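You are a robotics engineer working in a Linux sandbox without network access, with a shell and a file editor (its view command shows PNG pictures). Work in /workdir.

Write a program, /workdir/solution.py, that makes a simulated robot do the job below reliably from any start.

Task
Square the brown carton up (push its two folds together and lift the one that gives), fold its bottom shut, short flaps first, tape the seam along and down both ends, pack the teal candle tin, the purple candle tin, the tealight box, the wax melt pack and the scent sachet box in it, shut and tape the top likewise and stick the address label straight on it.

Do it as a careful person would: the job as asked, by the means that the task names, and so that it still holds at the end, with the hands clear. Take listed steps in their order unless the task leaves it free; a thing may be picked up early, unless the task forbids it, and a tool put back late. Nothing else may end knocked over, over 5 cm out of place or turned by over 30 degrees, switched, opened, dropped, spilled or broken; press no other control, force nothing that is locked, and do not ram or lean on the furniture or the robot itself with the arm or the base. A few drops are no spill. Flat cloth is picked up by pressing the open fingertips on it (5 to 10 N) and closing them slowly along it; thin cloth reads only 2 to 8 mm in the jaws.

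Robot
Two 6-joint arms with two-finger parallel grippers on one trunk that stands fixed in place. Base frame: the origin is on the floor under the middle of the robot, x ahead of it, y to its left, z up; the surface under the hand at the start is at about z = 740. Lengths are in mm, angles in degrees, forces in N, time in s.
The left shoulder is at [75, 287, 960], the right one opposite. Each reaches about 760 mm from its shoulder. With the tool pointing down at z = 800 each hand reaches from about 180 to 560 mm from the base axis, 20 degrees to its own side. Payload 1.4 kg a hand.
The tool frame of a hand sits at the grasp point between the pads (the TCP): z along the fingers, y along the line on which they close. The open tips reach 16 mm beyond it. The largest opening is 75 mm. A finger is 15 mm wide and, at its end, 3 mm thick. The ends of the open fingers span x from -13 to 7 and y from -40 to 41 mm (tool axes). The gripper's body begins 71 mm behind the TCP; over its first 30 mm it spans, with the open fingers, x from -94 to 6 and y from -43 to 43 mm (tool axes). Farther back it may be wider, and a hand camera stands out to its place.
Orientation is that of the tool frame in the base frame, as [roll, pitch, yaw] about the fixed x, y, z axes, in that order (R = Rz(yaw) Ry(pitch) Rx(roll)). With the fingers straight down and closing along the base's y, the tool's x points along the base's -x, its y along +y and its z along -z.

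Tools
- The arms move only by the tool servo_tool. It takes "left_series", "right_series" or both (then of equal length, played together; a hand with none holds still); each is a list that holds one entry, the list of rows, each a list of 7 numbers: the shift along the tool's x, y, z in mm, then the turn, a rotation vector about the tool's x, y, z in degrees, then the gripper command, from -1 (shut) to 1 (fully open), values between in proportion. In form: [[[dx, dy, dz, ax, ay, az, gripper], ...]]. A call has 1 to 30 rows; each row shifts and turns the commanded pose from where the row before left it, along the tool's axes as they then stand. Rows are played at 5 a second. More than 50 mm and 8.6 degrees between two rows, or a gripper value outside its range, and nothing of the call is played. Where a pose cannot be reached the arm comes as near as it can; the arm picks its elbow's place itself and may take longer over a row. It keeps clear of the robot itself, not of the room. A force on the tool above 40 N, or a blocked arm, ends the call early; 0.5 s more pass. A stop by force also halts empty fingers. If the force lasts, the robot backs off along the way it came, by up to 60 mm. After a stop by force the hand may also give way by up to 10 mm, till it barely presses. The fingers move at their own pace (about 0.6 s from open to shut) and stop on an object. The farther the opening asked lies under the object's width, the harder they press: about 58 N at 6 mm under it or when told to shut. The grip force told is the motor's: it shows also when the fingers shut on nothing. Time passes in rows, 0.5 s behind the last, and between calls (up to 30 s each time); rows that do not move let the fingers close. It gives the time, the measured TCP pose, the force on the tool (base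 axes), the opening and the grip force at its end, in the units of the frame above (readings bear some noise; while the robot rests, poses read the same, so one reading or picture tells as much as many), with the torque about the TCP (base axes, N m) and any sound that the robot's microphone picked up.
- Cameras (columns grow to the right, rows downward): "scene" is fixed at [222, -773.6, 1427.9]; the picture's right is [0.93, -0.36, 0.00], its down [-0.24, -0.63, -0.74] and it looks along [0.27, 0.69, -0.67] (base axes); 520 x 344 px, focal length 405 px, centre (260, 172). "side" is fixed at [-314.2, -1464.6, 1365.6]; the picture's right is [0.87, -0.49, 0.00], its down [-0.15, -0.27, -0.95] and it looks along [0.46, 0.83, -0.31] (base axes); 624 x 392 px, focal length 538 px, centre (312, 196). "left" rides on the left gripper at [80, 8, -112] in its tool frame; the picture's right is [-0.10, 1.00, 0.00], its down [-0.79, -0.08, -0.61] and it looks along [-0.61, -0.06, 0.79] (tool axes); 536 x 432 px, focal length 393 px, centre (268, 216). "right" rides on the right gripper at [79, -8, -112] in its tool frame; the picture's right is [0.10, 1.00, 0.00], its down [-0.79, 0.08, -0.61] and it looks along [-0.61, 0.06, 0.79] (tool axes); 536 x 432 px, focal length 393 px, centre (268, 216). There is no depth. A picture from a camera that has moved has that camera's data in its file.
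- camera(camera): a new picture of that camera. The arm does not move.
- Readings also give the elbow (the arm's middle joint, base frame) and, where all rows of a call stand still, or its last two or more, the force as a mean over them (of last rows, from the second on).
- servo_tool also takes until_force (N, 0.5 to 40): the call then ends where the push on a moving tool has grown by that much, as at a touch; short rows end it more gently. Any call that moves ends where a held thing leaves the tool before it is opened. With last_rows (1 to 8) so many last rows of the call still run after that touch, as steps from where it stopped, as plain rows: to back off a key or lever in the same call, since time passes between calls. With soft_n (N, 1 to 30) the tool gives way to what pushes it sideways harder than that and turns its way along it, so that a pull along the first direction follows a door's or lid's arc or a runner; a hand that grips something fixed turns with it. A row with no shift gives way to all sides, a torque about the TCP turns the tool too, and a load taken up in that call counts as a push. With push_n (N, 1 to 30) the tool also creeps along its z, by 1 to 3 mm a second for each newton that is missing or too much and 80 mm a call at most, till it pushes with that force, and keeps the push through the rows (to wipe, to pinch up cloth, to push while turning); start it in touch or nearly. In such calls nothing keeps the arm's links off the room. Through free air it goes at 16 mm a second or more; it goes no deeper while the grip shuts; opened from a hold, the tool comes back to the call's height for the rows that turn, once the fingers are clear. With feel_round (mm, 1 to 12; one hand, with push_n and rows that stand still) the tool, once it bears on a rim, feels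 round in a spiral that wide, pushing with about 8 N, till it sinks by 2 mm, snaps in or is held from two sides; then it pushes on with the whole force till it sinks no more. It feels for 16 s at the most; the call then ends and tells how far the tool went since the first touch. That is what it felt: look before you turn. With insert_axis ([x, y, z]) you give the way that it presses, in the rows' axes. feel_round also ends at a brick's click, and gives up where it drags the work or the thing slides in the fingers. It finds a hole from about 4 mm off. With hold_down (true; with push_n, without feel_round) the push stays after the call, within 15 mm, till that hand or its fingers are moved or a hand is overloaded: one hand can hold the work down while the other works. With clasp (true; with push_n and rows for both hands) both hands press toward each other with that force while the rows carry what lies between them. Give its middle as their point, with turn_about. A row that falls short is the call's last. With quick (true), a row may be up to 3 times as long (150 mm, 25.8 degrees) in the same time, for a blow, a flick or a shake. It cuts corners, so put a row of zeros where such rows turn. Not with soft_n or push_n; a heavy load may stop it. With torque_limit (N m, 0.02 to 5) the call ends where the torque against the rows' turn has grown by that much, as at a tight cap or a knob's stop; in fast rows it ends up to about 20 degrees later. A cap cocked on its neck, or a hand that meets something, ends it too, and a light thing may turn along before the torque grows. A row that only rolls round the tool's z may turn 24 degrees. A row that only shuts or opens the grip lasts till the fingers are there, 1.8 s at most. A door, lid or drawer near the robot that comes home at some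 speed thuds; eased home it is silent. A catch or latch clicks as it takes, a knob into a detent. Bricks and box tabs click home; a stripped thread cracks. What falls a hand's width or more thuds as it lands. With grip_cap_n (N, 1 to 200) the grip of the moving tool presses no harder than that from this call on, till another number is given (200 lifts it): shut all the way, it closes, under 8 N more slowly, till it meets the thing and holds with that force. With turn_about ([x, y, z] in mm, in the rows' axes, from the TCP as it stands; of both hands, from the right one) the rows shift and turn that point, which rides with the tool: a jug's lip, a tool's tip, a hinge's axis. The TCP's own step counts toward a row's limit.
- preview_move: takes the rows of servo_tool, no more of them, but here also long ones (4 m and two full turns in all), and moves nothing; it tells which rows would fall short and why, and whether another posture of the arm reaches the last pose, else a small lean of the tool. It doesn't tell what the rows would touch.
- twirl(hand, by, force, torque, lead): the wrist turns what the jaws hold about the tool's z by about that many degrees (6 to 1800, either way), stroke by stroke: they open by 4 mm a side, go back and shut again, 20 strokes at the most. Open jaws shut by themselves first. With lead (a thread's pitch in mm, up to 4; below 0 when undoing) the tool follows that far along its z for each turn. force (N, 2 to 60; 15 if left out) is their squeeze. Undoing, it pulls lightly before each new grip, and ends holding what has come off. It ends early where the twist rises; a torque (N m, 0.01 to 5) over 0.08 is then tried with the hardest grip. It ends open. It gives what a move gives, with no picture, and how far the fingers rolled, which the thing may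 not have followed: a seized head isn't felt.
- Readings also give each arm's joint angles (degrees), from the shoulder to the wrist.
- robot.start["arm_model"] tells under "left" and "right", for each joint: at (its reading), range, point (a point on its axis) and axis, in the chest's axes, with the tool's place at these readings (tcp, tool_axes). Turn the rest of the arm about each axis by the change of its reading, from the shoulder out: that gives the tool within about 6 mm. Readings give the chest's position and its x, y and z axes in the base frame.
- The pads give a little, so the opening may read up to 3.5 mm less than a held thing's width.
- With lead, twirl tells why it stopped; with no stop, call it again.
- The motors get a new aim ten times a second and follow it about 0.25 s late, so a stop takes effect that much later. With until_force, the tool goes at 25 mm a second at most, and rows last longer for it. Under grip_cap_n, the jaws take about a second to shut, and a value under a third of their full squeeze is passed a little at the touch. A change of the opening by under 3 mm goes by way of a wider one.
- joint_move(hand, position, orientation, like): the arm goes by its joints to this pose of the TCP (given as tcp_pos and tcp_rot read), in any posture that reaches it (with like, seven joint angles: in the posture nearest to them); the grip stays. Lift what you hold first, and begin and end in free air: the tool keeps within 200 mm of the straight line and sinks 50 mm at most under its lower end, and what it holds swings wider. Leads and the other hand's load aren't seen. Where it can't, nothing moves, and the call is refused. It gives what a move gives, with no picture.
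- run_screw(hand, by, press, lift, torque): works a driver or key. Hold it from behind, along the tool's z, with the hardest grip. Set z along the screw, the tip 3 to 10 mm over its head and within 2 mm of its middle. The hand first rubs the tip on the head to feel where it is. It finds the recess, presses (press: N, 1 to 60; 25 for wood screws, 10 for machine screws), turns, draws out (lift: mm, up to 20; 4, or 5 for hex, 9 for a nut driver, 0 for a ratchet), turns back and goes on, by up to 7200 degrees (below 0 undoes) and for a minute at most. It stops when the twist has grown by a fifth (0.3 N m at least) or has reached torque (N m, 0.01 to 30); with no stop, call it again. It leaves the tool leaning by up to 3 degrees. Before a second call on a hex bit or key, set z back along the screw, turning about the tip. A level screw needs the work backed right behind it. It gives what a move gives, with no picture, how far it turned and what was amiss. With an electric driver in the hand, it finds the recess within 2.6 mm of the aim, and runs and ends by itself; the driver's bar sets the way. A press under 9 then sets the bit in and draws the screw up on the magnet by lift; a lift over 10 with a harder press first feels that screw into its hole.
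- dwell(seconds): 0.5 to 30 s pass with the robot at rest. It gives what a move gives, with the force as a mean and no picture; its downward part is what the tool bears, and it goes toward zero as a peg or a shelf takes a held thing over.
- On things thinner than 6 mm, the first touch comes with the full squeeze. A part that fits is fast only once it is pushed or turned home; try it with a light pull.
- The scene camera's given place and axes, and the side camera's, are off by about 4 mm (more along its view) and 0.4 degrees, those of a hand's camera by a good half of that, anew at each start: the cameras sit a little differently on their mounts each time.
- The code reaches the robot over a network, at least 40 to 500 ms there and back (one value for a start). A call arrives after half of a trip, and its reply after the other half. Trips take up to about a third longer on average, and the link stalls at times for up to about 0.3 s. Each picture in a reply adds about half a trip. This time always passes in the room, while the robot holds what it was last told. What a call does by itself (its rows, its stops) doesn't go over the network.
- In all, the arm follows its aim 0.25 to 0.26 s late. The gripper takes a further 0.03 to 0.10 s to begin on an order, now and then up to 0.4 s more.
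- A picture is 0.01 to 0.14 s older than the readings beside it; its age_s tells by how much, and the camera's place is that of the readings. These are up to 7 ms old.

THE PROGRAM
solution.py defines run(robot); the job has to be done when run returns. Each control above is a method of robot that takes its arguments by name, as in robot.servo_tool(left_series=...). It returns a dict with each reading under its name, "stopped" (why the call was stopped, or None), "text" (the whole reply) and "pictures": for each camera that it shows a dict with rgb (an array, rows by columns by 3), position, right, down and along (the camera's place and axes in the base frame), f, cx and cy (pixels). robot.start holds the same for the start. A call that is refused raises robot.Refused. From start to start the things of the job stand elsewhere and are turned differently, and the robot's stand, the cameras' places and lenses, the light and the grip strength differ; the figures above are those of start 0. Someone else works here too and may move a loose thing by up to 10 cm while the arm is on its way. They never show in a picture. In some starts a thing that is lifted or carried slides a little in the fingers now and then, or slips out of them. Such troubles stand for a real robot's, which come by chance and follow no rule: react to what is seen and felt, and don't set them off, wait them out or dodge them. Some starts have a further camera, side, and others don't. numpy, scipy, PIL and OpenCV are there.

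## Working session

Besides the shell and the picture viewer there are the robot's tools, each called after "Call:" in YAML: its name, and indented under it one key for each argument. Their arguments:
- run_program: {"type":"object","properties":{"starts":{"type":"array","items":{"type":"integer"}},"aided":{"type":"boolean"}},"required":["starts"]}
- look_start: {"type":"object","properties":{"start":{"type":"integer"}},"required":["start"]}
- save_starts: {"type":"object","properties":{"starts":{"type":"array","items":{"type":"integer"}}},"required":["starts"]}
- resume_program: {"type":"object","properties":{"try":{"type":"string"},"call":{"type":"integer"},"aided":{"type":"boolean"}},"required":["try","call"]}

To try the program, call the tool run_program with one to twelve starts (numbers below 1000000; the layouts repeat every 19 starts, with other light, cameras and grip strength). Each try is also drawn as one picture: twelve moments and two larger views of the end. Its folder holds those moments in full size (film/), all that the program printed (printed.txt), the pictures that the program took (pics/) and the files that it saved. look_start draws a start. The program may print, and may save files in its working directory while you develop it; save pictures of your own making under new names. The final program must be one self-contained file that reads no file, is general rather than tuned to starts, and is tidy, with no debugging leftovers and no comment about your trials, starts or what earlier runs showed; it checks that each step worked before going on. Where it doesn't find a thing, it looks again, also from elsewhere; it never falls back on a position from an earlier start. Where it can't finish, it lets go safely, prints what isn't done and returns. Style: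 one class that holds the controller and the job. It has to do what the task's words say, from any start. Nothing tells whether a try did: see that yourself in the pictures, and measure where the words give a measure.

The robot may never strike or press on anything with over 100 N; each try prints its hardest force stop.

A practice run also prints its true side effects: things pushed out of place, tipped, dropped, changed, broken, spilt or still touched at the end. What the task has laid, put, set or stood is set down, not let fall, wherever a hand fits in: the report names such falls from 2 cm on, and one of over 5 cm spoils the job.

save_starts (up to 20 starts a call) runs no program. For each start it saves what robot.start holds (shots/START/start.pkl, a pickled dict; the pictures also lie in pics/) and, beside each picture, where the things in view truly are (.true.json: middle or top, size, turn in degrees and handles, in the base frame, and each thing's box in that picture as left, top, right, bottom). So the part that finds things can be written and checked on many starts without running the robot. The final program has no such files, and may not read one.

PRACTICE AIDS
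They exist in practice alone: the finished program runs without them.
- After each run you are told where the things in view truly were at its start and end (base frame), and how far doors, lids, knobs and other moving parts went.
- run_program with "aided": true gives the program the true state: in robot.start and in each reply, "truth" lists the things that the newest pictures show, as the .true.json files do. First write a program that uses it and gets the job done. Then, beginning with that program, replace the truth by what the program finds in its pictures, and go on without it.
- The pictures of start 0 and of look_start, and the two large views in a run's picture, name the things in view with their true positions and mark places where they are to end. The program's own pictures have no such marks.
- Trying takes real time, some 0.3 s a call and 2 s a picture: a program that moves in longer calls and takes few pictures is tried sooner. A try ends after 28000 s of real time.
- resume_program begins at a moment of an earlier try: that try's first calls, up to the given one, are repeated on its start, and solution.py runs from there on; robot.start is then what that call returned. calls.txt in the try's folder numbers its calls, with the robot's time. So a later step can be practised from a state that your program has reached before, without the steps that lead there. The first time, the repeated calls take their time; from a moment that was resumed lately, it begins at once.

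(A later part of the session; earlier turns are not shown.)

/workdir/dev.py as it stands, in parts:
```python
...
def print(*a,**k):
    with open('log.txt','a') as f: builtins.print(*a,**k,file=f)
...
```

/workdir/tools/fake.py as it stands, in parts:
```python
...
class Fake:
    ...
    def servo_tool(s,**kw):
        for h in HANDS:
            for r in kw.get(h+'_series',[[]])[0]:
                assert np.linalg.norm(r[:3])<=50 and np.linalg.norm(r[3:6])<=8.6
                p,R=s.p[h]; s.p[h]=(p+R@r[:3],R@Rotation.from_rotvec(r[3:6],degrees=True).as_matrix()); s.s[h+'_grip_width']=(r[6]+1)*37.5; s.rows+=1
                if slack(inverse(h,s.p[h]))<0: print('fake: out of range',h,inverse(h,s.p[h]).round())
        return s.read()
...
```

```bash
cd /workdir; ls runs/108_start78/*.state | head -40; cat tools/dry.py | head -70; sed -n 1,226p src/c_survey.py | sed -n '/def park/,/def survey/p;/def spot/,$p'; sed -n 55,95p src/e_square.py
```

```text
runs/108_start78/carry@33.state
runs/108_start78/carry@52.state
runs/108_start78/drag@102.state
runs/108_start78/drag@156.state
runs/108_start78/drag@75.state
runs/108_start78/far.state
runs/108_start78/fold@443.state
runs/108_start78/fold@454.state
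runs/108_start78/fold@467.state
runs/108_start78/fold@498.state
runs/108_start78/fold@515.state
runs/108_start78/fold_long@492.state
runs/108_start78/fold_long@512.state
runs/108_start78/hold_flaps@579.state
runs/108_start78/hold_flaps@658.state
runs/108_start78/hold_flaps@773.state
runs/108_start78/hold_flaps@941.state
runs/108_start78/shove@257.state
runs/108_start78/shove@404.state
runs/108_start78/shove@557.state
runs/108_start78/shove@636.state
runs/108_start78/shove@730.state
runs/108_start78/shove@751.state
runs/108_start78/shove@909.state
runs/108_start78/shut.state
runs/108_start78/square.state
runs/108_start78/square@124.state
runs/108_start78/square@176.state
runs/108_start78/stand_up@256.state
runs/108_start78/survey.state
runs/108_start78/take_gun@1010.state
runs/108_start78/take_gun@1025.state
runs/108_start78/take_gun@1040.state
runs/108_start78/take_gun@1055.state
runs/108_start78/take_gun@1070.state
runs/108_start78/take_gun@1085.state
runs/108_start78/take_gun@1100.state
runs/108_start78/take_gun@1115.state
runs/108_start78/take_gun@1130.state
runs/108_start78/take_gun@532.state
"plans on a saved state with the kinematic stand-in"
import sys; sys.path.insert(0,'/workdir'); sys.path.insert(0,'/workdir/tools')
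import aid,dev,builtins
from aid import *
from fake import Fake
aid.print=print=builtins.print
class Dry(Aid):
        st=pickle.load(open('/workdir/runs/'+path+'.state','rb'))
        r=Fake(17,dict(st['command'])); Packer.__init__(s,r); s.__dict__.update(st); s.state=r.start; s.state['stopped']=None; r.s['stopped']=None
    def look(s,c): return None
    def spot(s,n,v,*a): return True
    def log(s,*a): pass
    def cam(s,c): pass
    def feel(s,steps,count,give): return {h:s.tip(h)+(17 if np.abs(steps[h][2])<1 else 9)*steps[h]/np.linalg.norm(steps[h]) for h in steps}
    def park(self, hand):
        home = vec(90, 570 * SIDE[hand], 980), tool(80 * SIDE[hand])
        if apart(self.aim[hand], home)[0] > 5:
            self.travel(hand, home)

    def note(self, name, place):
        """Takes note of where a thing lies."""
        self.places[name] = place = np.array(place, float)
        rot = rz(place[2])
        self.blocks[name] = [block(rot @ (part.min(0) + part.max(0)) / 2 + vec(*place[:2], TABLE), rot,
                                   np.ptp(part, axis=0) / 2) for part in BULK.get(name, self.shapes[name][1])]

    def find_poster(self, views):
        """Finds the poster by the bright edge of its foot."""
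        x, y, yaw = np.meshgrid(np.arange(540, 880, 7), np.arange(-450, -60, 20), np.arange(-15, 16, 3))
        rots = rz(yaw.reshape(-1, 1))
        feet = np.stack([x.ravel(), y.ravel(), np.full(x.size, TABLE)], -1)
        lines = feet[:, None] + np.linspace(-210, 210, 22)[:, None] * rots[..., 1]
        best = brightening(views, lines, 9 * rots[..., 0]).argmax()
        foot, board = feet[best], rots[best, 0] @ ry(18)
        self.behind = foot[0] + 50
        self.blocks['poster'] = [block(foot + board @ vec(75, 0, 130), board, (80, 230, 190))]
        self.blocks['decor'] = [block(foot + vec(200, 0, 0), np.eye(3), (80, 1200, 130)),
                                block(foot + vec(260, 0, 0), np.eye(3), (50, 1200, 600))]

    def find_edges(self, views):
        """Finds the table's front and left edges."""
        spots = np.array([self.places[name][:2] for name in GOODS])
        xs, ys = np.arange(120, spots[:, 0].min() - 20, 4), np.arange(spots[:, 1].max() + 60, 700, 4)
        lines = np.stack(np.meshgrid(xs, np.linspace(-650, 300, 60), TABLE, indexing='ij'), -1)[:, :, 0]
        steps = brightening(views, lines, vec(5, 0, 0))
        self.front = xs[steps > 0.6 * steps.max()].max() if steps.max() > 0 else xs[-1]
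        view = self.peek('left', vec(self.front + 170, ys[0] + 110, TABLE), 450)
        self.park('left')
        lines = np.stack(np.meshgrid(self.front + np.linspace(20, 350, 60), ys, TABLE), -1)[:, :, 0]
        steps = np.abs(brightening([view], lines, vec(0, -5, 0)))
        self.left_edge = ys[steps >= 0.6 * steps.max()].min()
        self.log('edge', self.left_edge, steps.max().round(3), np.median(steps).round(3))

    def survey(self):
    def spot(self, name, views, needed=0.62):
        """Takes note of a thing if the views show it, be it near its last place or elsewhere.

        Returns how well the views agree with it, or 0.
        """
        colour, parts = self.shapes[name]
        last = self.places.get(name)

        def guesses():
            if last is not None:
                yield last
            yield from (place for _, place in consensus(views, colour, parts, self.behind)[:1])

        best, found = None, 0
        for guess in guesses():
            place = fit(views, colour, lambda place: placed(parts, place), guess, (18, 8, 4))
            marks = [match([view], colour, placed(parts, place)) for view in views]
            agreed = max([agreed for agreed, share in marks if share > 0.25], default=0)
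            if agreed > needed:
                best, found, needed = place, agreed, agreed + 0.08
            if agreed > 0.85:
                break
        if best is not None:
            if name != GUN and last is not None:
                best[2] = last[2] + wrap(best[2] - last[2], 180) * (len(parts[0]) < 24)
            self.note(name, best)
        return found

    def approach(self, name, make, ranges, solid, touched, width, cameras=('scene',)):
        """Plans paths at a thing, takes the hands to their beginnings and looks whether it is still there.

        solid and touched are functions that give the blocks. Returns the numbers for make.
        """
        sure = name == CARTON and self.holding
        for _ in range(5):
            before = self.places[name]
            numbers, mark = self.plan(make, ranges, solid(), touched(), width)
            if mark < -0.6:
                raise Failed(f'there is no room for the hands at the {name}')
            self.gather({hand: path[0] for hand, path in spelled(make, numbers).items()}, width)
            if sure:
                return numbers
            agreed = self.spot(name, [self.look(camera) for camera in cameras])
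            if not agreed:
                self.seek(name)
                sure = np.abs(self.places[name] - before).max() < 15
            elif np.abs(self.places[name] - before).max() < 15:
                if name == CARTON and agreed < 0.85:
                    self.note(name, before)
                return numbers
        raise Failed(f'the {name} does not stay in its place')

    def seek(self, name):
        """Looks for a thing from one lookout after the other, the nearest to its last place first."""
        last = self.places.get(name, vec(450, -570 if name == GUN else 100))[:2]
        idle = [hand for hand in HANDS if self.held[hand] is None and hand not in self.holding]
        for hand, target in sorted(LOOKOUTS, key=lambda lookout: np.linalg.norm(lookout[1] - last)):
            if hand in idle:
                view = self.peek(hand, vec(*target, TABLE), 450)
                for free in idle:
                    self.park(free)
                if self.spot(name, [view, self.look('scene')]):
                    return
        raise Failed(f'the {name} is not to be found')
        self.shapes[CARTON] = 'brown', [carton(*form, skew)]
        self.note(CARTON, self.places[CARTON])

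    def on_carton(self, along, across, height):
        """A point given along the seam, across it and above the carton's upper creases."""
        return within(self.places[CARTON], along, across, self.top + height)

    def inspect(self, *forms):
        """Finds the squared carton and by how much it is off square. Tells which of these forms it has."""
        last = self.places[CARTON]
        self.blocks[CARTON] = [block(within(last, 0, 0, 0), rz(last[2]), (130, 130, 255))]
        for hand in HANDS:
            self.park(hand)
        scene = self.look('scene')
        for hand, stance in (('left', (-20, 35, 0)), ('right', (0, 30, 0)), ('left', (20, 20, 0))):
            views = [scene, self.peek(hand, within(last, 0, 0, 110), 500, stance)]
            self.park(hand)
            finds = []
            for form in forms:
                def shape(numbers):
                    return placed([carton(*form, numbers[3])], numbers)

                guesses = [vec(*last, skew) for skew in (0, 58)[:1 + (form == TUBE)]]
                for skew in (0, 50, -50)[:3 if form == TUBE else 1]:
                    guesses += [vec(*place[:2], last[2] + wrap(place[2] - last[2], 180), skew) for _, place
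                                in consensus([scene], 'brown', [carton(*form, skew)], self.behind)[:1]]
                for guess in guesses:
                    for numbers in (fit(views, 'brown', shape, guess, (50, 30, 10, 4)),
                                    fit(views, 'brown', shape, fit([scene], 'brown', shape, guess), (15, 8, 4))):
                        finds.append((match(views, 'brown', shape(numbers))[0], form, numbers))
            agreed, form, (x, y, yaw, skew) = max(finds, key=lambda find: find[0])
            self.log('inspect', form, vec(x, y, yaw, skew).round(1), np.round([find[0] for find in finds], 2))
            for view in views: cv2.imwrite(f's{view.call:03d}_{view.name}.jpg', __import__('aid').draw(view, [shape((x, y, yaw, skew))]))
            if agreed > 0.55:
                self.places[CARTON] = vec(x, y, yaw)
                self.reshape(form, skew)
                return form
        raise Failed('the carton does not have the form that it should have')

    def stand_up(self, before, after):
        """Takes the lying carton by its upper near flap and stands it at the place of work, that end up."""
```

```bash
cd /workdir; for d in runs/10[5-8]_*; do grep -h -E "^[0-9]+ held \[\[[^]]*\]\] |##### (far|shut|shut2|near2) " $d/log.txt | sed -E 's/ C\(.*y-?[0-9]+t[0-9]+//; s/ (kw|lw|rw|lbf|rbf|ltf|rtf)=[-0-9]+//g; s/ [a-z]\([-0-9 ]*\)y[-0-9]*t[0-9]*//g; s/ call.*//; s/#####//' | tr '\n' '|' | sed -E 's/[0-9]+ held //g; s/, / /g' | cut -c1-330; echo " $d"; done | head -50
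```

```text
 runs/105_start19
[[6.0 4.4 5.1 5.2 4.2 4.5 4.6 4.5]] miss [3. 4.] L(418 -200 924)(1 -1 4) R(332 -257 937)(-2 -1 1) fbf=7 kbf=90| far|[[8.3 8.2 9.0 5.3 6.2 7.0 6.0 7.1]] miss [5. 8.] L(497 -173 911)(3 2 1) R(403 -227 928)(-8 -3 13) fbf=90 kbf=53| shut|
 runs/105_start21
[[2.5 6.1 7.7 6.8 4.9 6.9 5.3 5.8]] miss [4. 2.] L(409 -169 925)(0 -0 5) R(315 -214 932)(1 -0 2) kbf=90| far|[[3.1 4.1 6.2 7.6 6.2 5.8 4.1 3.6]] miss [5. 5.] L(446 -121 911)(-1 1 -1) R(356 -170 921)(1 -0 5) fbf=80 kbf=53| shut|
 runs/105_start22
 runs/105_start25
 runs/105_start26
 runs/105_start27
 runs/105_start31
 runs/105_start33
 runs/105_start35
[[7.6 9.0 9.9 6.2 6.7 6.5 5.3 5.7]] miss [3. 2.] L(408 -131 923)(-1 2 6) R(327 -195 933)(-0 0 2) ftf=3 kbf=90| far|[[5.3 6.4 7.0 7.4 7.0 4.3 5.4 6.0]] miss [4. 2.] L(454 -82 908)(3 0 0) R(368 -144 923)(-3 -2 4) fbf=86 kbf=53 ktf=4| shut|
 runs/105_start37
 runs/105_start40
[[3.2 7.6 9.2 4.6 7.7 4.9 7.2 11.9]] miss [5. 2.] L(439 -184 926)(0 -1 10) R(347 -228 936)(-2 0 0) kbf=90| far|[[1.8 2.7 3.2 3.8 3.8 4.8 4.1 3.3]] miss [5. 4.] L(477 -122 912)(1 1 -0) R(384 -170 923)(-0 0 6) fbf=83 kbf=53 ktf=4| shut|
 runs/105_start41
 runs/106_start22
 runs/106_start25
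 runs/106_start30
 runs/106_start31
 runs/106_start40
 runs/106_start41
 runs/106_start59
 runs/107_start22
 runs/107_start25
 runs/107_start31
 runs/107_start40
 runs/107_start41
 runs/107_start59
[[7.6 9.9 4.6 5.9 6.4 5.2 5.0 5.4]] miss [2. 1.] L(405 -144 922)(-0 -0 5) R(318 -204 932)(-0 -1 2) kbf=90| far|[[3.9 5.1 5.7 6.1 6.7 8.6 6.9 2.4]] miss [7. 7.] L(481 -112 908)(-1 3 -1) R(393 -174 923)(-4 -2 2) fbf=86 kbf=53| shut|[[7.1 7.8 8.8 7.5 7.5 7.1 6.3 4.5]] miss [5. 5.] L(402 -72 839)(1 -0 5) R(346 -124 848)(-1 -0 6)| ne
 runs/108_start67
[[4.8 5.9 6.9 5.2 5.8 6.1 4.4 4.3]] miss [3. 3.] L(426 -156 924)(-1 0 5) R(339 -215 935)(-1 0 1) kbf=90| far|[[3.8 6.0 6.6 8.0 9.4 8.7 7.3 3.2]] miss [21.  9.] L(484 -102 911)(7 2 1) R(387 -166 927)(-6 -4 6) fbf=76 kbf=53 ktf=8| shut|[[5.7 7.3 8.3 14.9 13.5 14.6 9.7 7.3]] miss [26. 11.] L(421 -53 840)(4 6 6) R(350 -116 854)(-4 -
 runs/108_start70
[[9.0 11.3 6.4 6.6 5.8 3.6 4.1 4.6]] miss [3. 1.] L(425 -188 923)(2 -3 6) R(336 -238 936)(-2 1 0) kbf=91| far|[[5.8 5.7 6.1 6.5 7.1 8.0 7.2 6.6]] miss [8. 4.] L(479 -138 911)(6 0 -2) R(384 -191 922)(-5 -2 4) fbf=87 kbf=53 ktf=5| shut|[[5.7 6.6 6.3 7.5 7.8 8.4 8.9 4.7]] miss [ 3. 11.] L(402 -99 837)(2 -2 4) R(358 -156 848)(-1 -0 
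 runs/108_start71
 runs/108_start72
[[4.3 5.9 8.9 7.1 5.4 6.4 4.4 5.3]] miss [4. 1.] L(449 -82 925)(1 0 5) R(363 -142 934)(-2 -1 -0) kbf=90| far|[[4.5 7.7 7.5 8.2 7.9 7.9 7.1 5.2]] miss [11.  5.] L(491 -37 912)(-1 4 -0) R(399 -95 923)(0 -2 8) fbf=85 kbf=53 ktf=4| shut|[[1.7 5.2 5.2 6.1 4.1 4.8 5.3 5.8]] miss [4. 3.] L(435 -22 836)(0 -1 6) R(379 -79 849)(-1 0 8)| n
 runs/108_start73
[[2.4 5.2 5.8 5.8 5.1 4.8 4.5 6.4]] miss [3. 2.] L(430 -77 924)(-0 1 5) R(350 -144 935)(-2 -1 0) fbf=4 kbf=88| far|[[1.6 5.2 5.9 6.5 6.5 4.0 4.4 5.3]] miss [2. 4.] L(481 -57 912)(2 0 -0) R(399 -114 923)(-0 1 6) fbf=79 kbf=52| shut|[[4.7 4.0 6.0 7.6 9.2 8.1 7.1 8.1]] miss [4. 7.] L(450 -25 836)(1 0 5) R(399 -84 851)(-0 1 7)| near
 runs/108_start74
[[3.8 6.1 7.3 6.7 4.1 4.4 4.9 4.8]] miss [2. 2.] L(424 -152 921)(-0 -0 6) R(337 -210 934)(-0 -0 -1) kbf=91| far|[[2.5 5.2 4.7 5.0 5.2 5.3 4.7 5.9]] miss [8. 4.] L(464 -94 910)(1 2 0) R(377 -155 924)(-3 -3 6) fbf=81 kbf=53 ktf=4| shut|[[2.5 3.4 4.5 8.8 7.8 4.3 4.7 5.3]] miss [11.  4.] L(423 -60 839)(0 3 3) R(364 -121 849)(-1 2 6)
 runs/108_start75
[[4.8 5.9 5.9 6.0 5.2 5.1 4.8 4.7]] miss [4. 1.] L(416 -149 921)(-2 3 5) R(335 -208 934)(1 0 -1) kbf=90| far|[[2.8 4.8 6.2 6.1 6.3 5.8 5.8 4.9]] miss [6. 5.] L(459 -95 912)(2 -0 -0) R(377 -155 922)(-5 -1 3) fbf=83 kbf=53 ktf=5| shut|[[5.3 4.8 6.6 7.2 9.4 9.2 5.3 4.3]] miss [9. 7.] L(410 -56 837)(3 0 6) R(351 -113 850)(0 1 7)| ne
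 runs/108_start76
[[8.1 7.5 6.5 1.9 2.1 2.8 3.4 2.5]] miss [1. 2.] L(442 -190 921)(1 -2 3) R(385 -212 991)(-2 3 21) fbf=5 kbf=55| far|[[8.0 8.6 8.9 11.1 10.8 10.8 11.9 12.0]] miss [4. 3.] L(492 -149 912)(1 1 -0) R(396 -193 921)(-5 -3 3) fbf=90 kbf=5 ktf=9| shut|
 runs/108_start78
[[2.7 5.1 7.4 5.0 5.6 6.1 6.4 6.0]] miss [4. 1.] L(406 -169 923)(2 -1 6) R(317 -217 934)(1 -0 0) kbf=87| far|[[4.7 5.5 7.0 6.9 7.2 3.3 4.5 5.3]] miss [4. 5.] L(465 -138 909)(1 0 -0) R(374 -185 923)(-0 0 6) fbf=81 kbf=52 ktf=3| shut|[[2.0 3.8 6.3 7.2 11.1 6.3 3.9 8.5]] miss [18.  9.] L(417 -101 837)(4 2 6) R(343 -148 853)(2 1 10)
 runs/108_start79
[[6.1 7.1 6.3 4.5 5.2 5.5 4.4 5.7]] miss [5. 1.] L(419 -137 925)(-1 2 7) R(334 -190 937)(-0 -0 0) kbf=90| far|[[4.1 5.0 5.2 6.4 6.3 6.1 7.4 6.6]] miss [7. 3.] L(482 -106 910)(5 1 -1) R(391 -168 923)(-6 -3 4) fbf=79 kbf=53 ktf=10| shut|[[6.7 8.1 8.9 8.5 5.0 4.2 3.8 5.1]] miss [1. 2.] L(395 -62 845)(1 -1 13) R(338 -113 850)(0 1 6)
 runs/108_start82
```

```bash
cd /workdir; sed -n '/def carrying/,/def clear_zone/p;/def stow/,$p' src/d_goods.py; sed -n '/^def carton/,/^def [a-z]/p' src/a_sight.py src/a_head.py; sed -n 44,56p src/e_square.py; grep -n "^TUBE\|^UPENDED\|UPENDED =\|TUBE =\|TUBE,.*=" src/*.py
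```

```text
    def carrying(self, hand, name, goal=(), grip=None):
        """The maker of the paths, and its ranges, for taking one of the goods and putting it down at a goal.

        The goal has x, y and, if that matters, a yaw. The grip, if given, is a pitch and an offset.
        """
        length, width, _ = self.size(name)

        def make(pitch, offset, *yaws):
            poses = []
            for place, yaw in zip((self.places[name], goal), yaws):
                if length > width + 1 and len(place) > 2:
                    yaw = yaw - wrap(yaw - place[2], 180)
                pos, rot = self.gripping(name, points(*place[:2], TABLE + vec(70, 0)), rz(yaw), pitch, offset)
                back = 55 * np.tan(np.radians(pitch)) * vec(not poses, 0)
                poses.append((pos - back[..., None] * rz(yaw)[..., 0], np.broadcast_to(rot, pos.shape + (3,))))
            return {hand: tuple(np.concatenate(parts, 1) for parts in zip(*poses))}

        play = max((length - width) / 2, 0.1)
        ranges = [(value - 0.1, value, value + 0.1) for value in grip] if grip else [(-45, 5, 52), (-play, 0, play)]
        towards = [heading(vec(*place[:2]) - (60, 300 * SIDE[hand])) for place in (self.places[name], goal) if len(place)]
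        return make, ranges + [(toward - 150, toward, toward + 150) for toward in towards]

    def ease(self, hand, name, *purpose):
        """The mark for carrying one of the goods."""
        return self.plan(*self.carrying(hand, name, *purpose), self.obstacles('table', name),
                         self.blocks['table'], min(self.size(name)[1] + 24, OPEN))[1]

    def take(self, hand, name, *purpose):
        """Takes one of the goods and lifts it. Returns the path that was planned for carrying it."""
        _, width, height = self.size(name)
        make, ranges = self.carrying(hand, name, *purpose)
        numbers = self.approach(name, make, ranges, lambda: self.obstacles('table', name),
                                lambda: self.blocks['table'], min(width + 24, OPEN), [hand])
        path = spelled(make, numbers)[hand]
        self.settle(hand, shifted(path[1], 50 * UP))
        self.descend(hand, path[1], min(height - 19, 13))
        self.set_grip(hand, 0, rest=4, grip_cap_n=30)
        self.log('took', name, self.width(hand))
        if abs(self.width(hand) - width) > 7:
            raise Slipped
        self.held[hand] = self.outline(name, *numbers[:2])
        del self.blocks[name]
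        self.taken = name, path[1]
        self.move(hand, shifted(path[1], 70 * UP), step=25)
        return path

    def put(self, hand, name, pose):
        """Lowers one of the goods till it stands, and opens the fingers a little."""
        if not self.move(hand, shifted(pose, 9 * UP), step=15) and self.lag(hand)[2] > -8:
            self.feel({hand: -3 * UP}, 20, 1.5)
        self.log('put', name, self.lag(hand))
        self.held[hand] = None
        self.set_grip(hand, self.size(name)[1] + 9)

    def lose(self, hand, name):
        """Takes note that one of the goods is not, or no longer, in a hand, and lifts the hand off it."""
        if self.held[hand] is not None:
            self.note(name, vec(*self.tip(hand)[:2], self.places[name][2]))
        self.held[hand] = None
        self.set_grip(hand, min(max(self.size(name)[1], self.width(hand)) + 14, OPEN))
        if self.tip(hand)[2] < TABLE + 60:
            self.shift(hand, 70 * UP, step=25)

    def retrace(self, hand, name):
        """Finds one of the goods again. One that has fallen may lie on another of its sides."""
        if not self.spot(name, [self.look(hand)], 0.8):
            target = vec(*self.places[name][:2], TABLE)
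            views = [self.peek(hand, target, 350, stance) for stance in ((0, 35, 0), (50, 10, 20))]
            self.park(hand)
            self.settle_shape(name, views + [self.look('scene')])
            if not self.spot(name, views):
                self.seek(name)

    def settle_shape(self, name, views):
        """Takes note of the side on which views show one of the goods to lie."""
        colour, parts = SHAPES[name]
        finds = []
        for bias, parts in zip((0.12, 0, 0), [parts] + TIPPED[name]):
            for _, place in consensus(views, colour, parts, self.behind)[:1]:
                place = fit(views, colour, lambda place: placed(parts, place), place, (18, 8, 4))
                finds.append((match(views, colour, placed(parts, place))[0] + bias, parts, place))
        self.log('sides', [(round(find[0], 2), np.ptp(find[1][0], axis=0).round()) for find in finds])
        if finds:
            _, parts, place = max(finds, key=lambda find: find[0])
            self.shapes[name] = colour, parts
            self.note(name, place)

    def carry(self, hand, name, goal):
        """Takes one of the goods to a goal on the table."""
        try:
            _, grasp, _, down = self.take(hand, name, goal)
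            self.settle_over(hand, down, 50)
            self.put(hand, name, down)
            self.note(name, vec(*goal[:2], self.places[name][2] + heading(down[1][:, 1]) - heading(grasp[1][:, 1])))
        except Slipped:
            pass
        self.lose(hand, name)
        self.retrace(hand, name)

    def settle_over(self, hand, pose, height):
        """Takes a hand through free air to exactly this high over a pose."""
        self.travel(hand, (pose[0] + height * UP, pose[1]), step=30)
        self.settle(hand, (pose[0] + height * UP, pose[1]))

    def set_aside(self, name, near):
        """Takes one of the goods to a free spot near a point, with the hand that has more room for it."""
        choices = []
        for hand in HANDS:
            goal = self.free_spot(hand, name, near)
            if goal is not None:
                choices.append((min(self.ease(hand, name, goal), 0.5) - np.linalg.norm(goal - near) / 1000, hand, goal))
        if not choices:
            raise Failed(f'there is no free spot for the {name}')
        _, hand, goal = max(choices, key=lambda choice: choice[0])
        self.carry(hand, name, goal)
        self.park(hand)

    def clear_zone(self):
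    def stowing(self, name):
        """The right hand's way down into the carton with one of the goods.

        The hand fits in only near the middle of the carton's length. It leans so that it keeps off walls and flaps.
        """
        along, across, height, yaw, roll = SLOTS[name]
        lifts = vec(200 - height, 150 - height, 90, 55, 25, 0)
        shares = np.interp(lifts, (55, lifts[0]), (0, 1))
        along, across, roll = vec(along, across, roll)[:, None] + np.outer(SWERVES.get(name, (0, 0, 0)), lifts > 0)
        rots = rz(self.places[CARTON][2]) @ rx(roll + shares * (12 - roll)) @ rz(yaw)
        bases = within(self.places[CARTON], along, across + shares * (18 - across),
                       height + lifts + self.size(name)[1] / 2 * sin(abs(roll)))
        return list(zip(*self.gripping(name, bases, rots, *GRIPS[name])))

    def centre_opening(self):
        """Corrects the open carton's place by those upper edges of its flaps that the right camera sees."""
        view = self.look('right')
        brown, offs = coloured(view, 'brown'), np.arange(-23, 24)
        shifts = []
        for half, other, order in ((HALF_LONG, HALF_WIDE, 1), (HALF_WIDE, HALF_LONG, -1)):
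            edge = np.linspace(10 - other, other - 10, 33)[:, None]
            found = []
            for side in (-1, 1):
                inside = sample(view, brown, self.on_carton(*(side * half + offs, edge)[::order], FLAP - 2))
                steps = ndimage.uniform_filter1d(side * np.nan_to_num(inside[:, :-6] - inside[:, 6:]).sum(0), 5)
                if steps.max() > 7.5:
                    found.append(offs[3 + steps.argmax()])
            self.log('rims', found)
            shifts.append(np.mean(found or 0))
        self.note(CARTON, vec(*self.on_carton(*shifts, 0)[:2], self.places[CARTON][2]))

    def stow(self, name):
        """Takes one of the goods and sets it down in its slot in the carton. It is let go only if it gets there."""
        self.take('right', name, (), GRIPS[name])
        if not self.spot(CARTON, [self.look('scene')]):
            self.seek(CARTON)
        self.settle_over('right', self.stowing(name)[0], 10)
        for force in (14, 18, 24):
            self.centre_opening()
            path = self.stowing(name)
            self.settle('right', path[0])
            try:
                self.move('right', *path[1:5], step=20, until_force=force)
                self.log('low', self.lag('right'))
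                if self.pose('right')[0][2] < path[-1][0][2] + (34 if force < 20 else 45):
                    self.put('right', name, path[-1])
            except Slipped:
                self.held['right'] = None
            height = min(self.pose('right')[0][2], path[0][0][2])
            self.move('right', *[pose for pose in path[::-1] if pose[0][2] > height - 15], step=20)
            if self.held['right'] is None:
                return
        raise Failed(f'the {name} does not go into the carton')

    def packed(self, name):
        """Tells whether one of the goods shows in the carton, from where the right hand is or from above."""
        spots = self.on_carton(*np.meshgrid(np.arange(-100, 101, 4), np.arange(-72, 73, 4)), 30 - self.top)
        for look in (lambda: self.look('right'), lambda: self.peek('right', self.on_carton(0, 0, -70), 380, (30, -20, 0))):
            view = look()
            shown = 16 * np.nansum(sample(view, coloured(view, self.shapes[name][0]), spots))
            self.log('shown', name, shown)
            if shown > 500:
                return True
        return False

    def pack(self, name):
        """Gets one of the goods into the carton, by way of a better spot if the hand cannot take it where it is."""
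        for _ in range(8):
            if self.ease('right', name, (), GRIPS[name]) < 0.5:
                self.stage(name, GRIPS[name])
                continue
            try:
                self.stow(name)
            except Slipped:
                self.lose('right', name)
            if self.packed(name):
                self.blocks.pop(name, None)
                return
            self.retrace('right', name)
        raise Failed(f'the {name} could not be packed')
def carton(across, top, long, skew):
    """The corners of the squared carton, with its ends skew and the long flaps, or far and near one, folded in."""
    flaps = [prism(2 * HALF_LONG, 0, top, top + FLAP * cos(angle), (0, side * (across / 2 - FLAP * sin(angle))))[1::4]
             for side, angle in zip((1, -1), np.broadcast_to(long, 2))]
    corners = np.vstack([prism(2 * HALF_LONG, across, 0, top), *flaps])
    shear, axis = np.eye(3), 2 if top == TUBE[1] else 1
    shear[axis, [0, axis]] = sin(skew), cos(skew)
    return corners @ shear


def placed(parts, place):
            mark = self.rate(self.opening(place)[0](*stances), self.obstacles('table', CARTON, *GOODS),
                             self.blocks['table'], 0).min(0).max()
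            if best is None or mark > best[0]:
                best = mark, place
            if mark > 0.55:
                break
        return best[1]

    def reshape(self, form, skew=0):
        """Takes note of the carton's form."""
        self.form, self.top, self.skew = form, form[1], skew
        self.shapes[CARTON] = 'brown', [carton(*form, skew)]
        self.note(CARTON, self.places[CARTON])
src/a_head.py:54:TUBE, UPENDED, SEALED = (253, 153, 90), (153, 177, 0), (153, 179, 90)
```

```bash
cd /workdir; grep -h '!!' runs/10[4-9]_*/log.txt | cut -c1-420 | head -20; grep -n -B3 -A8 '!! ' runs/108_start72/log.txt | cut -c1-250 | head -70; grep -n '!!' *.py tools/*.py | head
```

```text
  !! 225 left  row 18 (row 18: the arm would meet the other arm; short by 11.0 mm and 3.0 degrees) gap 42 balls -9,-1
  !! 226 left  row 1 (row 1: the arm would meet the other arm; short by 12.0 mm and 4.0 degrees) gap 42 balls -9,-1
  !! 227 left  row 1 (row 1: the arm would meet the other arm; short by 13.0 mm and 4.0 degrees) gap 42 balls -9,-1
  !! 229 right row 6 (row 6: joint 4 at its end (1 is at the shoulder); short by 9.0 mm and 0.0 degrees) 
  !! 255 left  row 13 (row 13: the arm would meet the other arm; short by 27.0 mm and 0.0 degrees) gap 40 balls -9,-1
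  !! 256 left  row 1 (row 1: the arm would meet the other arm; short by 33.0 mm and 1.0 degrees) gap 40 balls -9,-1
  !! 257 left  row 1 (row 1: the arm would meet the other arm; short by 33.0 mm and 1.0 degrees) gap 40 balls -9,-1
  !! 258 left  row 1 (row 1: the arm would meet the other arm; short by 9.0 mm and 0.0 degrees) gap 41 balls -9,-1
  !! 263 left  row 12 (row 12: the arm would meet the other arm; short by 21.0 mm and 0.0 degrees) gap 51 balls -9,-1
  !! 264 left  row 2 (row 2: the arm would meet the robot's body; short by 7.0 mm and 0.0 degrees) 
  !! 265 left  row 2 (row 2: the arm would meet the robot's body; short by 6.0 mm and 0.0 degrees) 
  !! 266 left  row 1 (row 1: the arm would meet the robot's body; short by 10.0 mm and 0.0 degrees) 
  !! 166 left  row 1 (row 1: the arm would meet the robot's body; short by 5.0 mm and 0.0 degrees) 
  !! 188 left  row 4 (row 4: joint 4 at its end (1 is at the shoulder); short by 4.0 mm and 0.0 degrees) 
  !! 191 left  row 23 (row 23: the arm would meet the other arm; short by 26.0 mm and 5.0 degrees) gap 39 balls -9,-1
  !! 192 left  row 1 (row 1: the arm would meet the other arm; short by 35.0 mm and 7.0 degrees) gap 39 balls -9,-1
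  !! 193 left  row 1 (row 1: the arm would meet the other arm; short by 34.0 mm and 7.0 degrees) gap 39 balls -9,-1
  !! 845 right row 1 (row 1: the arm can't take that pose from this posture; short by 0.0 mm and 3.0 degr 
  !! 222 left  row 3 (row 3: the arm would meet the other arm; short by 20.0 mm and 0.0 degrees) gap 4 balls -9,-1
  !! 383 right row 23 (row 23: the arm would meet the robot's body; short by 12.0 mm and 1.0 degrees) 
32-149 plan stand_up 0.57 [-36.  58.  22.] 0.7s
33-149 plan stand_up 0.57 [-36.  58.  22.] 0.7s
34-152 spot carton (400 -243 -68) moved (-11 -12 -5) 0.79 0.93 err (-4 5 -4)
35:  !! 153 left  row 1 (row 1: the arm would meet the robot's body; short by 6.0 mm and 0.0 degrees) 
36-156 pinched 0.0 L(320 -270 880)(-0 0 1) C(400 -181 742)y-71t0 kbf=7 kw=123 lw=57 rw=57
37-164 inspect (253, 153, 90) [ 384.8 -176.7  -86.4   34.9] [0.2 0.1 0.5 0.5 0.3 0.9 0.3 0.3 0.6 0.6 0.9 0.9 0.3 0.3] C(377 -168 742)y-86t0 kbf=7 kw=123 rw=57
38-164 plan opening 1.00 [-1. -1. -1.  8.] 1.0s
39-181 over L(374 36 862)(0 0 -0) R(390 -186 835)(0 -1 16) C(380 -170 742)y-85t0 kw=45 lw=135 rw=135
40-184 squared L(374 36 862)(0 0 -1) R(399 -342 918)(-0 0 -2) C(381 -167 742)y-85t0 kbf=6 kw=89 lw=91 rw=91
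41-190 inspect (253, 153, 90) [ 386.2 -170.2  -86.1    0.4] [0.3 0.1 0.3 0.5 0.9 0.9 0.8 0.9 0.9 0.9] C(381 -167 742)y-85t0
42-190 plan stand_up -0.09 [-20.  57.  31.] 0.7s
43-    why left slack 13@10 q[45. 47. 54. 24. 72. -9.]; solid 93 tealight box ball -10 moment 1; touched 18 0 ball -41 moment 5; gap 186@6
--
51-210 inspect (253, 153, 90) [ 413.8 -229.   -64.9    1.6] [0.9 0.9 0.9 0.9 0.9 0.9] C(409 -226 742)y-65t0 kbf=6
52-210 plan stand_up 0.85 [-18.  58.  10.] 0.7s
53-210 plan stand_up 0.85 [-19.  58.   9.] 0.8s
54:  !! 212 left  row 15 (row 15: the arm would meet the robot's body; short by 11.0 mm and 1.0 degrees) 
55:  !! 213 left  row 1 (row 1: the arm would meet the robot's body; short by 12.0 mm and 2.0 degrees) 
56:  !! 214 left  row 1 (row 1: the arm would meet the robot's body; short by 13.0 mm and 2.0 degrees) 
57-214 trouble Traceback (most recent call last):
58-  File "/workdir/packer.py", line 1558, in stand_up
59-    path = spelled(make, self.approach(CARTON, make, ranges, lambda: self.obstacles(CARTON), touched, OPEN))['left']
60-                         ~~~~~~~~~~~~~^^^^^^^^^^^^^^^^^^^^^^^^^^^^^^^^^^^^^^^^^^^^^^^^^^^^^^^^^^^^^^^^^^^^^
61-  File "/workdir/packer.py", line 1144, in approach
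62-    self.gather({hand: path[0] for hand, path in spelled(make, numbers).items()}, width)
63-    ~~~~~~~~~~~^^^^^^^^^^^^^^^^^^^^^^^^^^^^^^^^^^^^^^^^^^^^^^^^^^^^^^^^^^^^^^^^^^^^^^^^^
64-  File "/workdir/packer.py", line 934, in gather
--
68-    raise Failed(f'the {hand} hand was stopped on its way')
69-packer.Failed: the left hand was stopped on its way
70- L(286 -265 898)(0 0 2) C(242 -304 742)y12t0 kbf=6 kw=137 lw=43 rw=43
71:  !! 215 left  row 1 (row 1: the arm would meet the robot's body; short by 10.0 mm and 0.0 degrees) 
72-217 plan stand_up 0.85 [-19.  58.   9.] 0.7s
73-217 plan stand_up 0.85 [-18.  58.  10.] 0.7s
74-217 plan stand_up 0.85 [-19.  58.   9.] 0.7s
75-220 spot carton FAILED
76-226 spot carton FAILED
77-230 spot carton FAILED
78-234 spot carton FAILED
79-238 spot carton FAILED
80-242 spot carton FAILED
81-246 spot carton FAILED
82:  !! 247 left  row 12 (row 12: the arm would meet the robot's body; short by 7.0 mm and 2.0 degrees) 
83:  !! 248 left  row 1 (row 1: the arm would meet the robot's body; short by 8.0 mm and 2.0 degrees) 
84:  !! 249 left  row 1 (row 1: the arm would meet the robot's body; short by 9.0 mm and 2.0 degrees) 
85-249 trouble Traceback (most recent call last):
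86-  File "/workdir/packer.py", line 1163, in seek
87-    view = self.peek(hand, vec(*target, TABLE), 450)
88-  File "/workdir/packer.py", line 1031, in peek
89-    self.gather({hand: spelled(make, numbers)[hand][0]}, self.grip[hand])
90-    ~~~~~~~~~~~^^^^^^^^^^^^^^^^^^^^^^^^^^^^^^^^^^^^^^^^^^^^^^^^^^^^^^^^^^
91-  File "/workdir/packer.py", line 934, in gather
92-    self.travel(hand, poses[hand])
aid.py:36:                        if 'out of reach' in kk: print('  !!',s.calls,kk[:5],v[:90],near(r) if 'other arm' in v else '')
dev.py:37:        if m<0: print('  !! margin',m)
dev.py:62:        if m<0: print('  !! margin',m)
dev.py:82:            if m<0: print('  !! margin',h,m)
dev.py:87:            if 'out of reach' in k: print('  !!',k[:5],v); s.cmd[k.split()[0]]=None
```

```bash
cd /workdir; cat > solution.py <<'EOF'
import numpy as np, dev
def run(robot):
    def show(t,s):
        print(t, s['left_tcp_pos'], s['stopped'], {k:v for k,v in s.items() if 'reach' in k})
    show('start',robot.start)
    s=robot.servo_tool(left_series=[[[0,0,30,0,0,0,1]]*5]); show('down150',s)
    s=robot.servo_tool(left_series=[[[0,0,0,0,0,0,1]]*3]); show('still',s)
    for k in range(5):
        s=robot.servo_tool(left_series=[[[20,0,0,0,0,0,1]]*3]); show('back60',s)
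        if any('reach' in k for k in s):
            print(s['text']); break
    for k in range(3):
        s=robot.servo_tool(left_series=[[[0,0,0,0,0,0,1]]*3]); show('still',s)
    s=robot.servo_tool(left_series=[[[-20,0,0,0,0,0,1]]*3]); show('fwd60',s)
    s=robot.servo_tool(left_series=[[[0,0,0,0,0,0,1]]*3]); show('still',s)
    for j in range(3):
        s=robot.servo_tool(left_series=[[[20,0,0,0,0,0,1]]*4]); show('back80',s)
    s=robot.servo_tool(left_series=[[[-20,0,0,0,0,0,1]]*3]); show('fwd60',s)
EOF
```

```text
(no output)
```

Call:
run_program:
  starts: [0]
  aided: true

```text
start 0: the program crashed; ended at 0 s after 0 calls; force stops 0; side effects: none; picture: runs/110_start0/film.png
truly, at the start (base frame, mm): brown carton middle [471.0, -198.0, 742.0], turned -90.0 degrees; candle tin middle [322.0, 179.0, 759.0], turned 124.0 degrees; brown carton inside top [427.0, -198.0, 818.0], turned -90.0 degrees; candle tin middle [620.0, -54.0, 759.0], turned -35.0 degrees; tealight box middle [451.0, 22.0, 758.0], turned 11.0 degrees; wax melt pack middle [431.0, 267.0, 752.0], turned -58.0 degrees; scent sachet box middle [311.0, -8.0, 751.0], turned -95.0 degrees; address label middle [563.0, 68.0, 815.0], turned -92.0 degrees; brown carton left bottom flap middle [386.0, -168.0, 748.0], turned to 0.0 degrees (shut 90.0, open 0.0); brown carton front bottom flap middle [382.0, -198.0, 742.0], turned to 0.0 degrees (shut 90.0, open 0.0); brown carton left wall middle [471.0, -168.0, 748.0], turned to 2.0 degrees (shut 90.0, open 0.0); brown carton back bottom flap middle [383.0, -348.0, 751.0], turned to 0.0 degrees (shut 90.0, open 0.0); brown carton right bottom flap middle [387.0, -378.0, 744.0], turned to -0.0 degrees (shut 90.0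, open 0.0); brown carton back wall middle [472.0, -348.0, 751.0], turned to 178.0 degrees (shut 90.0, open 0.0); brown carton left top flap middle [556.0, -167.0, 748.0], turned to 0.0 degrees (shut 90.0, open 0.0); brown carton right wall middle [472.0, -378.0, 744.0], turned to 2.0 degrees (shut 90.0, open 0.0)
truly, at the end (base frame, mm): brown carton middle [471.0, -198.0, 742.0], turned -90.0 degrees; candle tin middle [322.0, 179.0, 759.0], turned 124.0 degrees; brown carton inside top [427.0, -198.0, 818.0], turned -90.0 degrees; candle tin middle [620.0, -54.0, 759.0], turned -35.0 degrees; tealight box middle [451.0, 22.0, 758.0], turned 11.0 degrees; wax melt pack middle [431.0, 267.0, 752.0], turned -58.0 degrees; scent sachet box middle [311.0, -8.0, 751.0], turned -95.0 degrees; address label middle [563.0, 68.0, 815.0], turned -92.0 degrees; brown carton left bottom flap middle [386.0, -168.0, 748.0], turned to 0.0 degrees (shut 90.0, open 0.0); brown carton front bottom flap middle [382.0, -198.0, 742.0], turned to 0.0 degrees (shut 90.0, open 0.0); brown carton left wall middle [471.0, -168.0, 748.0], turned to 2.0 degrees (shut 90.0, open 0.0); brown carton back bottom flap middle [383.0, -348.0, 751.0], turned to 0.0 degrees (shut 90.0, open 0.0); brown carton right bottom flap middle [387.0, -378.0, 744.0], turned to -0.0 degrees (shut 90.0, open 0.0); brown carton back wall middle [472.0, -348.0, 751.0], turned to 178.0 degrees (shut 90.0, open 0.0); brown carton left top flap middle [556.0, -167.0, 748.0], turned to 0.0 degrees (shut 90.0, open 0.0); brown carton right wall middle [472.0, -378.0, 744.0], turned to 2.0 degrees (shut 90.0, open 0.0)
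truly, parts that move: brown carton left bottom flap turns from 90 (shut) to 0 (open) degrees: 0 at the start, 0 to 0 on the way, 0 at the end; brown carton front bottom flap turns from 90 (shut) to 0 (open) degrees: 0 at the start, 0 to 0 on the way, 0 at the end; brown carton left wall turns from 90 (shut) to 0 (open) degrees: 2 at the start, 2 to 2 on the way, 2 at the end; brown carton back bottom flap turns from 90 (shut) to 0 (open) degrees: 0 at the start, 0 to 0 on the way, 0 at the end; brown carton right bottom flap turns from 90 (shut) to 0 (open) degrees: -0 at the start, -0 to -0 on the way, -0 at the end; brown carton back wall turns from 90 (shut) to 0 (open) degrees: 178 at the start, 178 to 178 on the way, 178 at the end; brown carton left top flap turns from 90 (shut) to 0 (open) degrees: 0 at the start, 0 to 0 on the way, 0 at the end; brown carton right wall turns from 90 (shut) to 0 (open) degrees: 2 at the start, 2 to 2 on the way, 2 at the end
Traceback (most recent call last):
  File "solution.py", line 1, in <module>
    import numpy as np, dev
ModuleNotFoundError: No module named 'dev'
```

```bash
cd /workdir; sed -i '1d' solution.py
```

```text
(no output)
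```

Call:
run_program:
  starts: [0]
  aided: true

```text
start 0: the program ran to its end; ended at 16 s after 13 calls; force stops 0; side effects: none; picture: runs/111_start0/film.png
truly, at the start (base frame, mm): brown carton middle [471.0, -198.0, 742.0], turned -90.0 degrees; candle tin middle [322.0, 179.0, 759.0], turned 124.0 degrees; brown carton inside top [427.0, -198.0, 818.0], turned -90.0 degrees; candle tin middle [620.0, -54.0, 759.0], turned -35.0 degrees; tealight box middle [451.0, 22.0, 758.0], turned 11.0 degrees; wax melt pack middle [431.0, 267.0, 752.0], turned -58.0 degrees; scent sachet box middle [311.0, -8.0, 751.0], turned -95.0 degrees; address label middle [563.0, 68.0, 815.0], turned -92.0 degrees; brown carton left bottom flap middle [386.0, -168.0, 748.0], turned to 0.0 degrees (shut 90.0, open 0.0); brown carton front bottom flap middle [382.0, -198.0, 742.0], turned to 0.0 degrees (shut 90.0, open 0.0); brown carton left wall middle [471.0, -168.0, 748.0], turned to 2.0 degrees (shut 90.0, open 0.0); brown carton back bottom flap middle [383.0, -348.0, 751.0], turned to 0.0 degrees (shut 90.0, open 0.0); brown carton right bottom flap middle [387.0, -378.0, 744.0], turned to -0.0 degrees (shut 90.0, open 0.0); brown carton back wall middle [472.0, -348.0, 751.0], turned to 178.0 degrees (shut 90.0, open 0.0); brown carton left top flap middle [556.0, -167.0, 748.0], turned to 0.0 degrees (shut 90.0, open 0.0); brown carton right wall middle [472.0, -378.0, 744.0], turned to 2.0 degrees (shut 90.0, open 0.0)
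truly, at the end (base frame, mm): brown carton middle [471.0, -198.0, 742.0], turned -90.0 degrees; candle tin middle [322.0, 179.0, 759.0], turned 124.0 degrees; brown carton inside top [427.0, -198.0, 818.0], turned -90.0 degrees; candle tin middle [620.0, -54.0, 759.0], turned -35.0 degrees; tealight box middle [451.0, 22.0, 758.0], turned 11.0 degrees; wax melt pack middle [431.0, 267.0, 752.0], turned -58.0 degrees; scent sachet box middle [311.0, -8.0, 751.0], turned -95.0 degrees; address label middle [563.0, 68.0, 815.0], turned -92.0 degrees; brown carton left bottom flap middle [386.0, -168.0, 748.0], turned to 0.0 degrees (shut 90.0, open 0.0); brown carton front bottom flap middle [382.0, -198.0, 742.0], turned to 0.0 degrees (shut 90.0, open 0.0); brown carton left wall middle [471.0, -168.0, 748.0], turned to 2.0 degrees (shut 90.0, open 0.0); brown carton back bottom flap middle [383.0, -348.0, 751.0], turned to 0.0 degrees (shut 90.0, open 0.0); brown carton right bottom flap middle [387.0, -378.0, 744.0], turned to -0.0 degrees (shut 90.0, open 0.0); brown carton back wall middle [472.0, -348.0, 751.0], turned to 178.0 degrees (shut 90.0, open 0.0); brown carton left top flap middle [556.0, -167.0, 748.0], turned to 0.0 degrees (shut 90.0, open 0.0); brown carton right wall middle [472.0, -378.0, 744.0], turned to 2.0 degrees (shut 90.0, open 0.0)
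truly, parts that move: brown carton left bottom flap turns from 90 (shut) to 0 (open) degrees: 0 at the start, 0 to 0 on the way, 0 at the end; brown carton front bottom flap turns from 90 (shut) to 0 (open) degrees: 0 at the start, 0 to 0 on the way, 0 at the end; brown carton left wall turns from 90 (shut) to 0 (open) degrees: 2 at the start, 2 to 2 on the way, 2 at the end; brown carton back bottom flap turns from 90 (shut) to 0 (open) degrees: 0 at the start, 0 to 0 on the way, 0 at the end; brown carton right bottom flap turns from 90 (shut) to 0 (open) degrees: -0 at the start, -0 to -0 on the way, -0 at the end; brown carton back wall turns from 90 (shut) to 0 (open) degrees: 178 at the start, 178 to 178 on the way, 178 at the end; brown carton left top flap turns from 90 (shut) to 0 (open) degrees: 0 at the start, 0 to 0 on the way, 0 at the end; brown carton right wall turns from 90 (shut) to 0 (open) degrees: 2 at the start, 2 to 2 on the way, 2 at the end
start [259.3, 85.2, 1013.9] None {}
down150 [259.8, 83.8, 865.0] None {}
still [259.7, 84.0, 864.9] None {}
back60 [199.9, 84.4, 863.5] None {}
back60 [170.1, 86.1, 864.6] None {'left hand out of reach, approached as far as the arm can': "row 2 (row 2: the arm would meet the robot's body; short by 10.0 mm and 0.0 degrees)"}
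time_s: 5.2
left_tcp_pos: [170.1, 86.1, 864.6]
left_tcp_rot: [-179.8, -0.3, 179.5]
left_wrist_force: [1.5, -1.3, -0.2]
left_torque: [0.04, 0.0, -0.04]
left_grip_width: 75.1
left_grasp_force: 0.0
left_joint angles: [54.1, 4.6, 0.0, 127.1, 48.2, 89.6, 53.5]
left_elbow: [85.4, 267.9, 1223.8]
left hand out of reach, approached as far as the arm can: row 2 (row 2: the arm would meet the robot's body; short by 10.0 mm and 0.0 degrees)
right_tcp_pos: [336.5, -205.9, 987.2]
right_tcp_rot: [179.7, 0.1, -179.7]
right_wrist_force: [-0.8, 0.1, -0.5]
right_torque: [-0.02, 0.02, -0.01]
right_grip_width: 75.1
right_grasp_force: 0.0
right_joint angles: [16.3, 13.5, 0.0, 87.9, 78.5, 89.7, 15.9]
right_elbow: [137.2, -275.9, 1215.7]
left joints allow a turn about the tool's z of: [0.0, 0.0]
chest position: [-0.1, -0.0, 959.8]
chest axes: [[1.0, 0.0, 0.0], [0.0, 1.0, 0.0], [0.0, 0.0, 1.0]]
still [170.1, 86.2, 864.6] None {}
still [170.0, 86.2, 864.6] None {}
still [170.0, 86.3, 864.6] None {}
fwd60 [230.3, 84.3, 864.3] None {}
still [230.6, 84.1, 864.3] None {}
back80 [171.5, 85.4, 863.8] None {'left hand out of reach, approached as far as the arm can': "row 4 (row 4: the arm would meet the robot's body; short by 20.0 mm and 0.0 degrees)"}
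back80 [171.4, 85.5, 863.8] None {'left hand out of reach, approached as far as the arm can': "row 1 (row 1: the arm would meet the robot's body; short by 20.0 mm and 0.0 degrees)"}
back80 [171.4, 85.5, 863.8] None {'left hand out of reach, approached as far as the arm can': "row 1 (row 1: the arm would meet the robot's body; short by 19.0 mm and 0.0 degrees)"}
fwd60 [231.2, 83.7, 863.0] None {}
```

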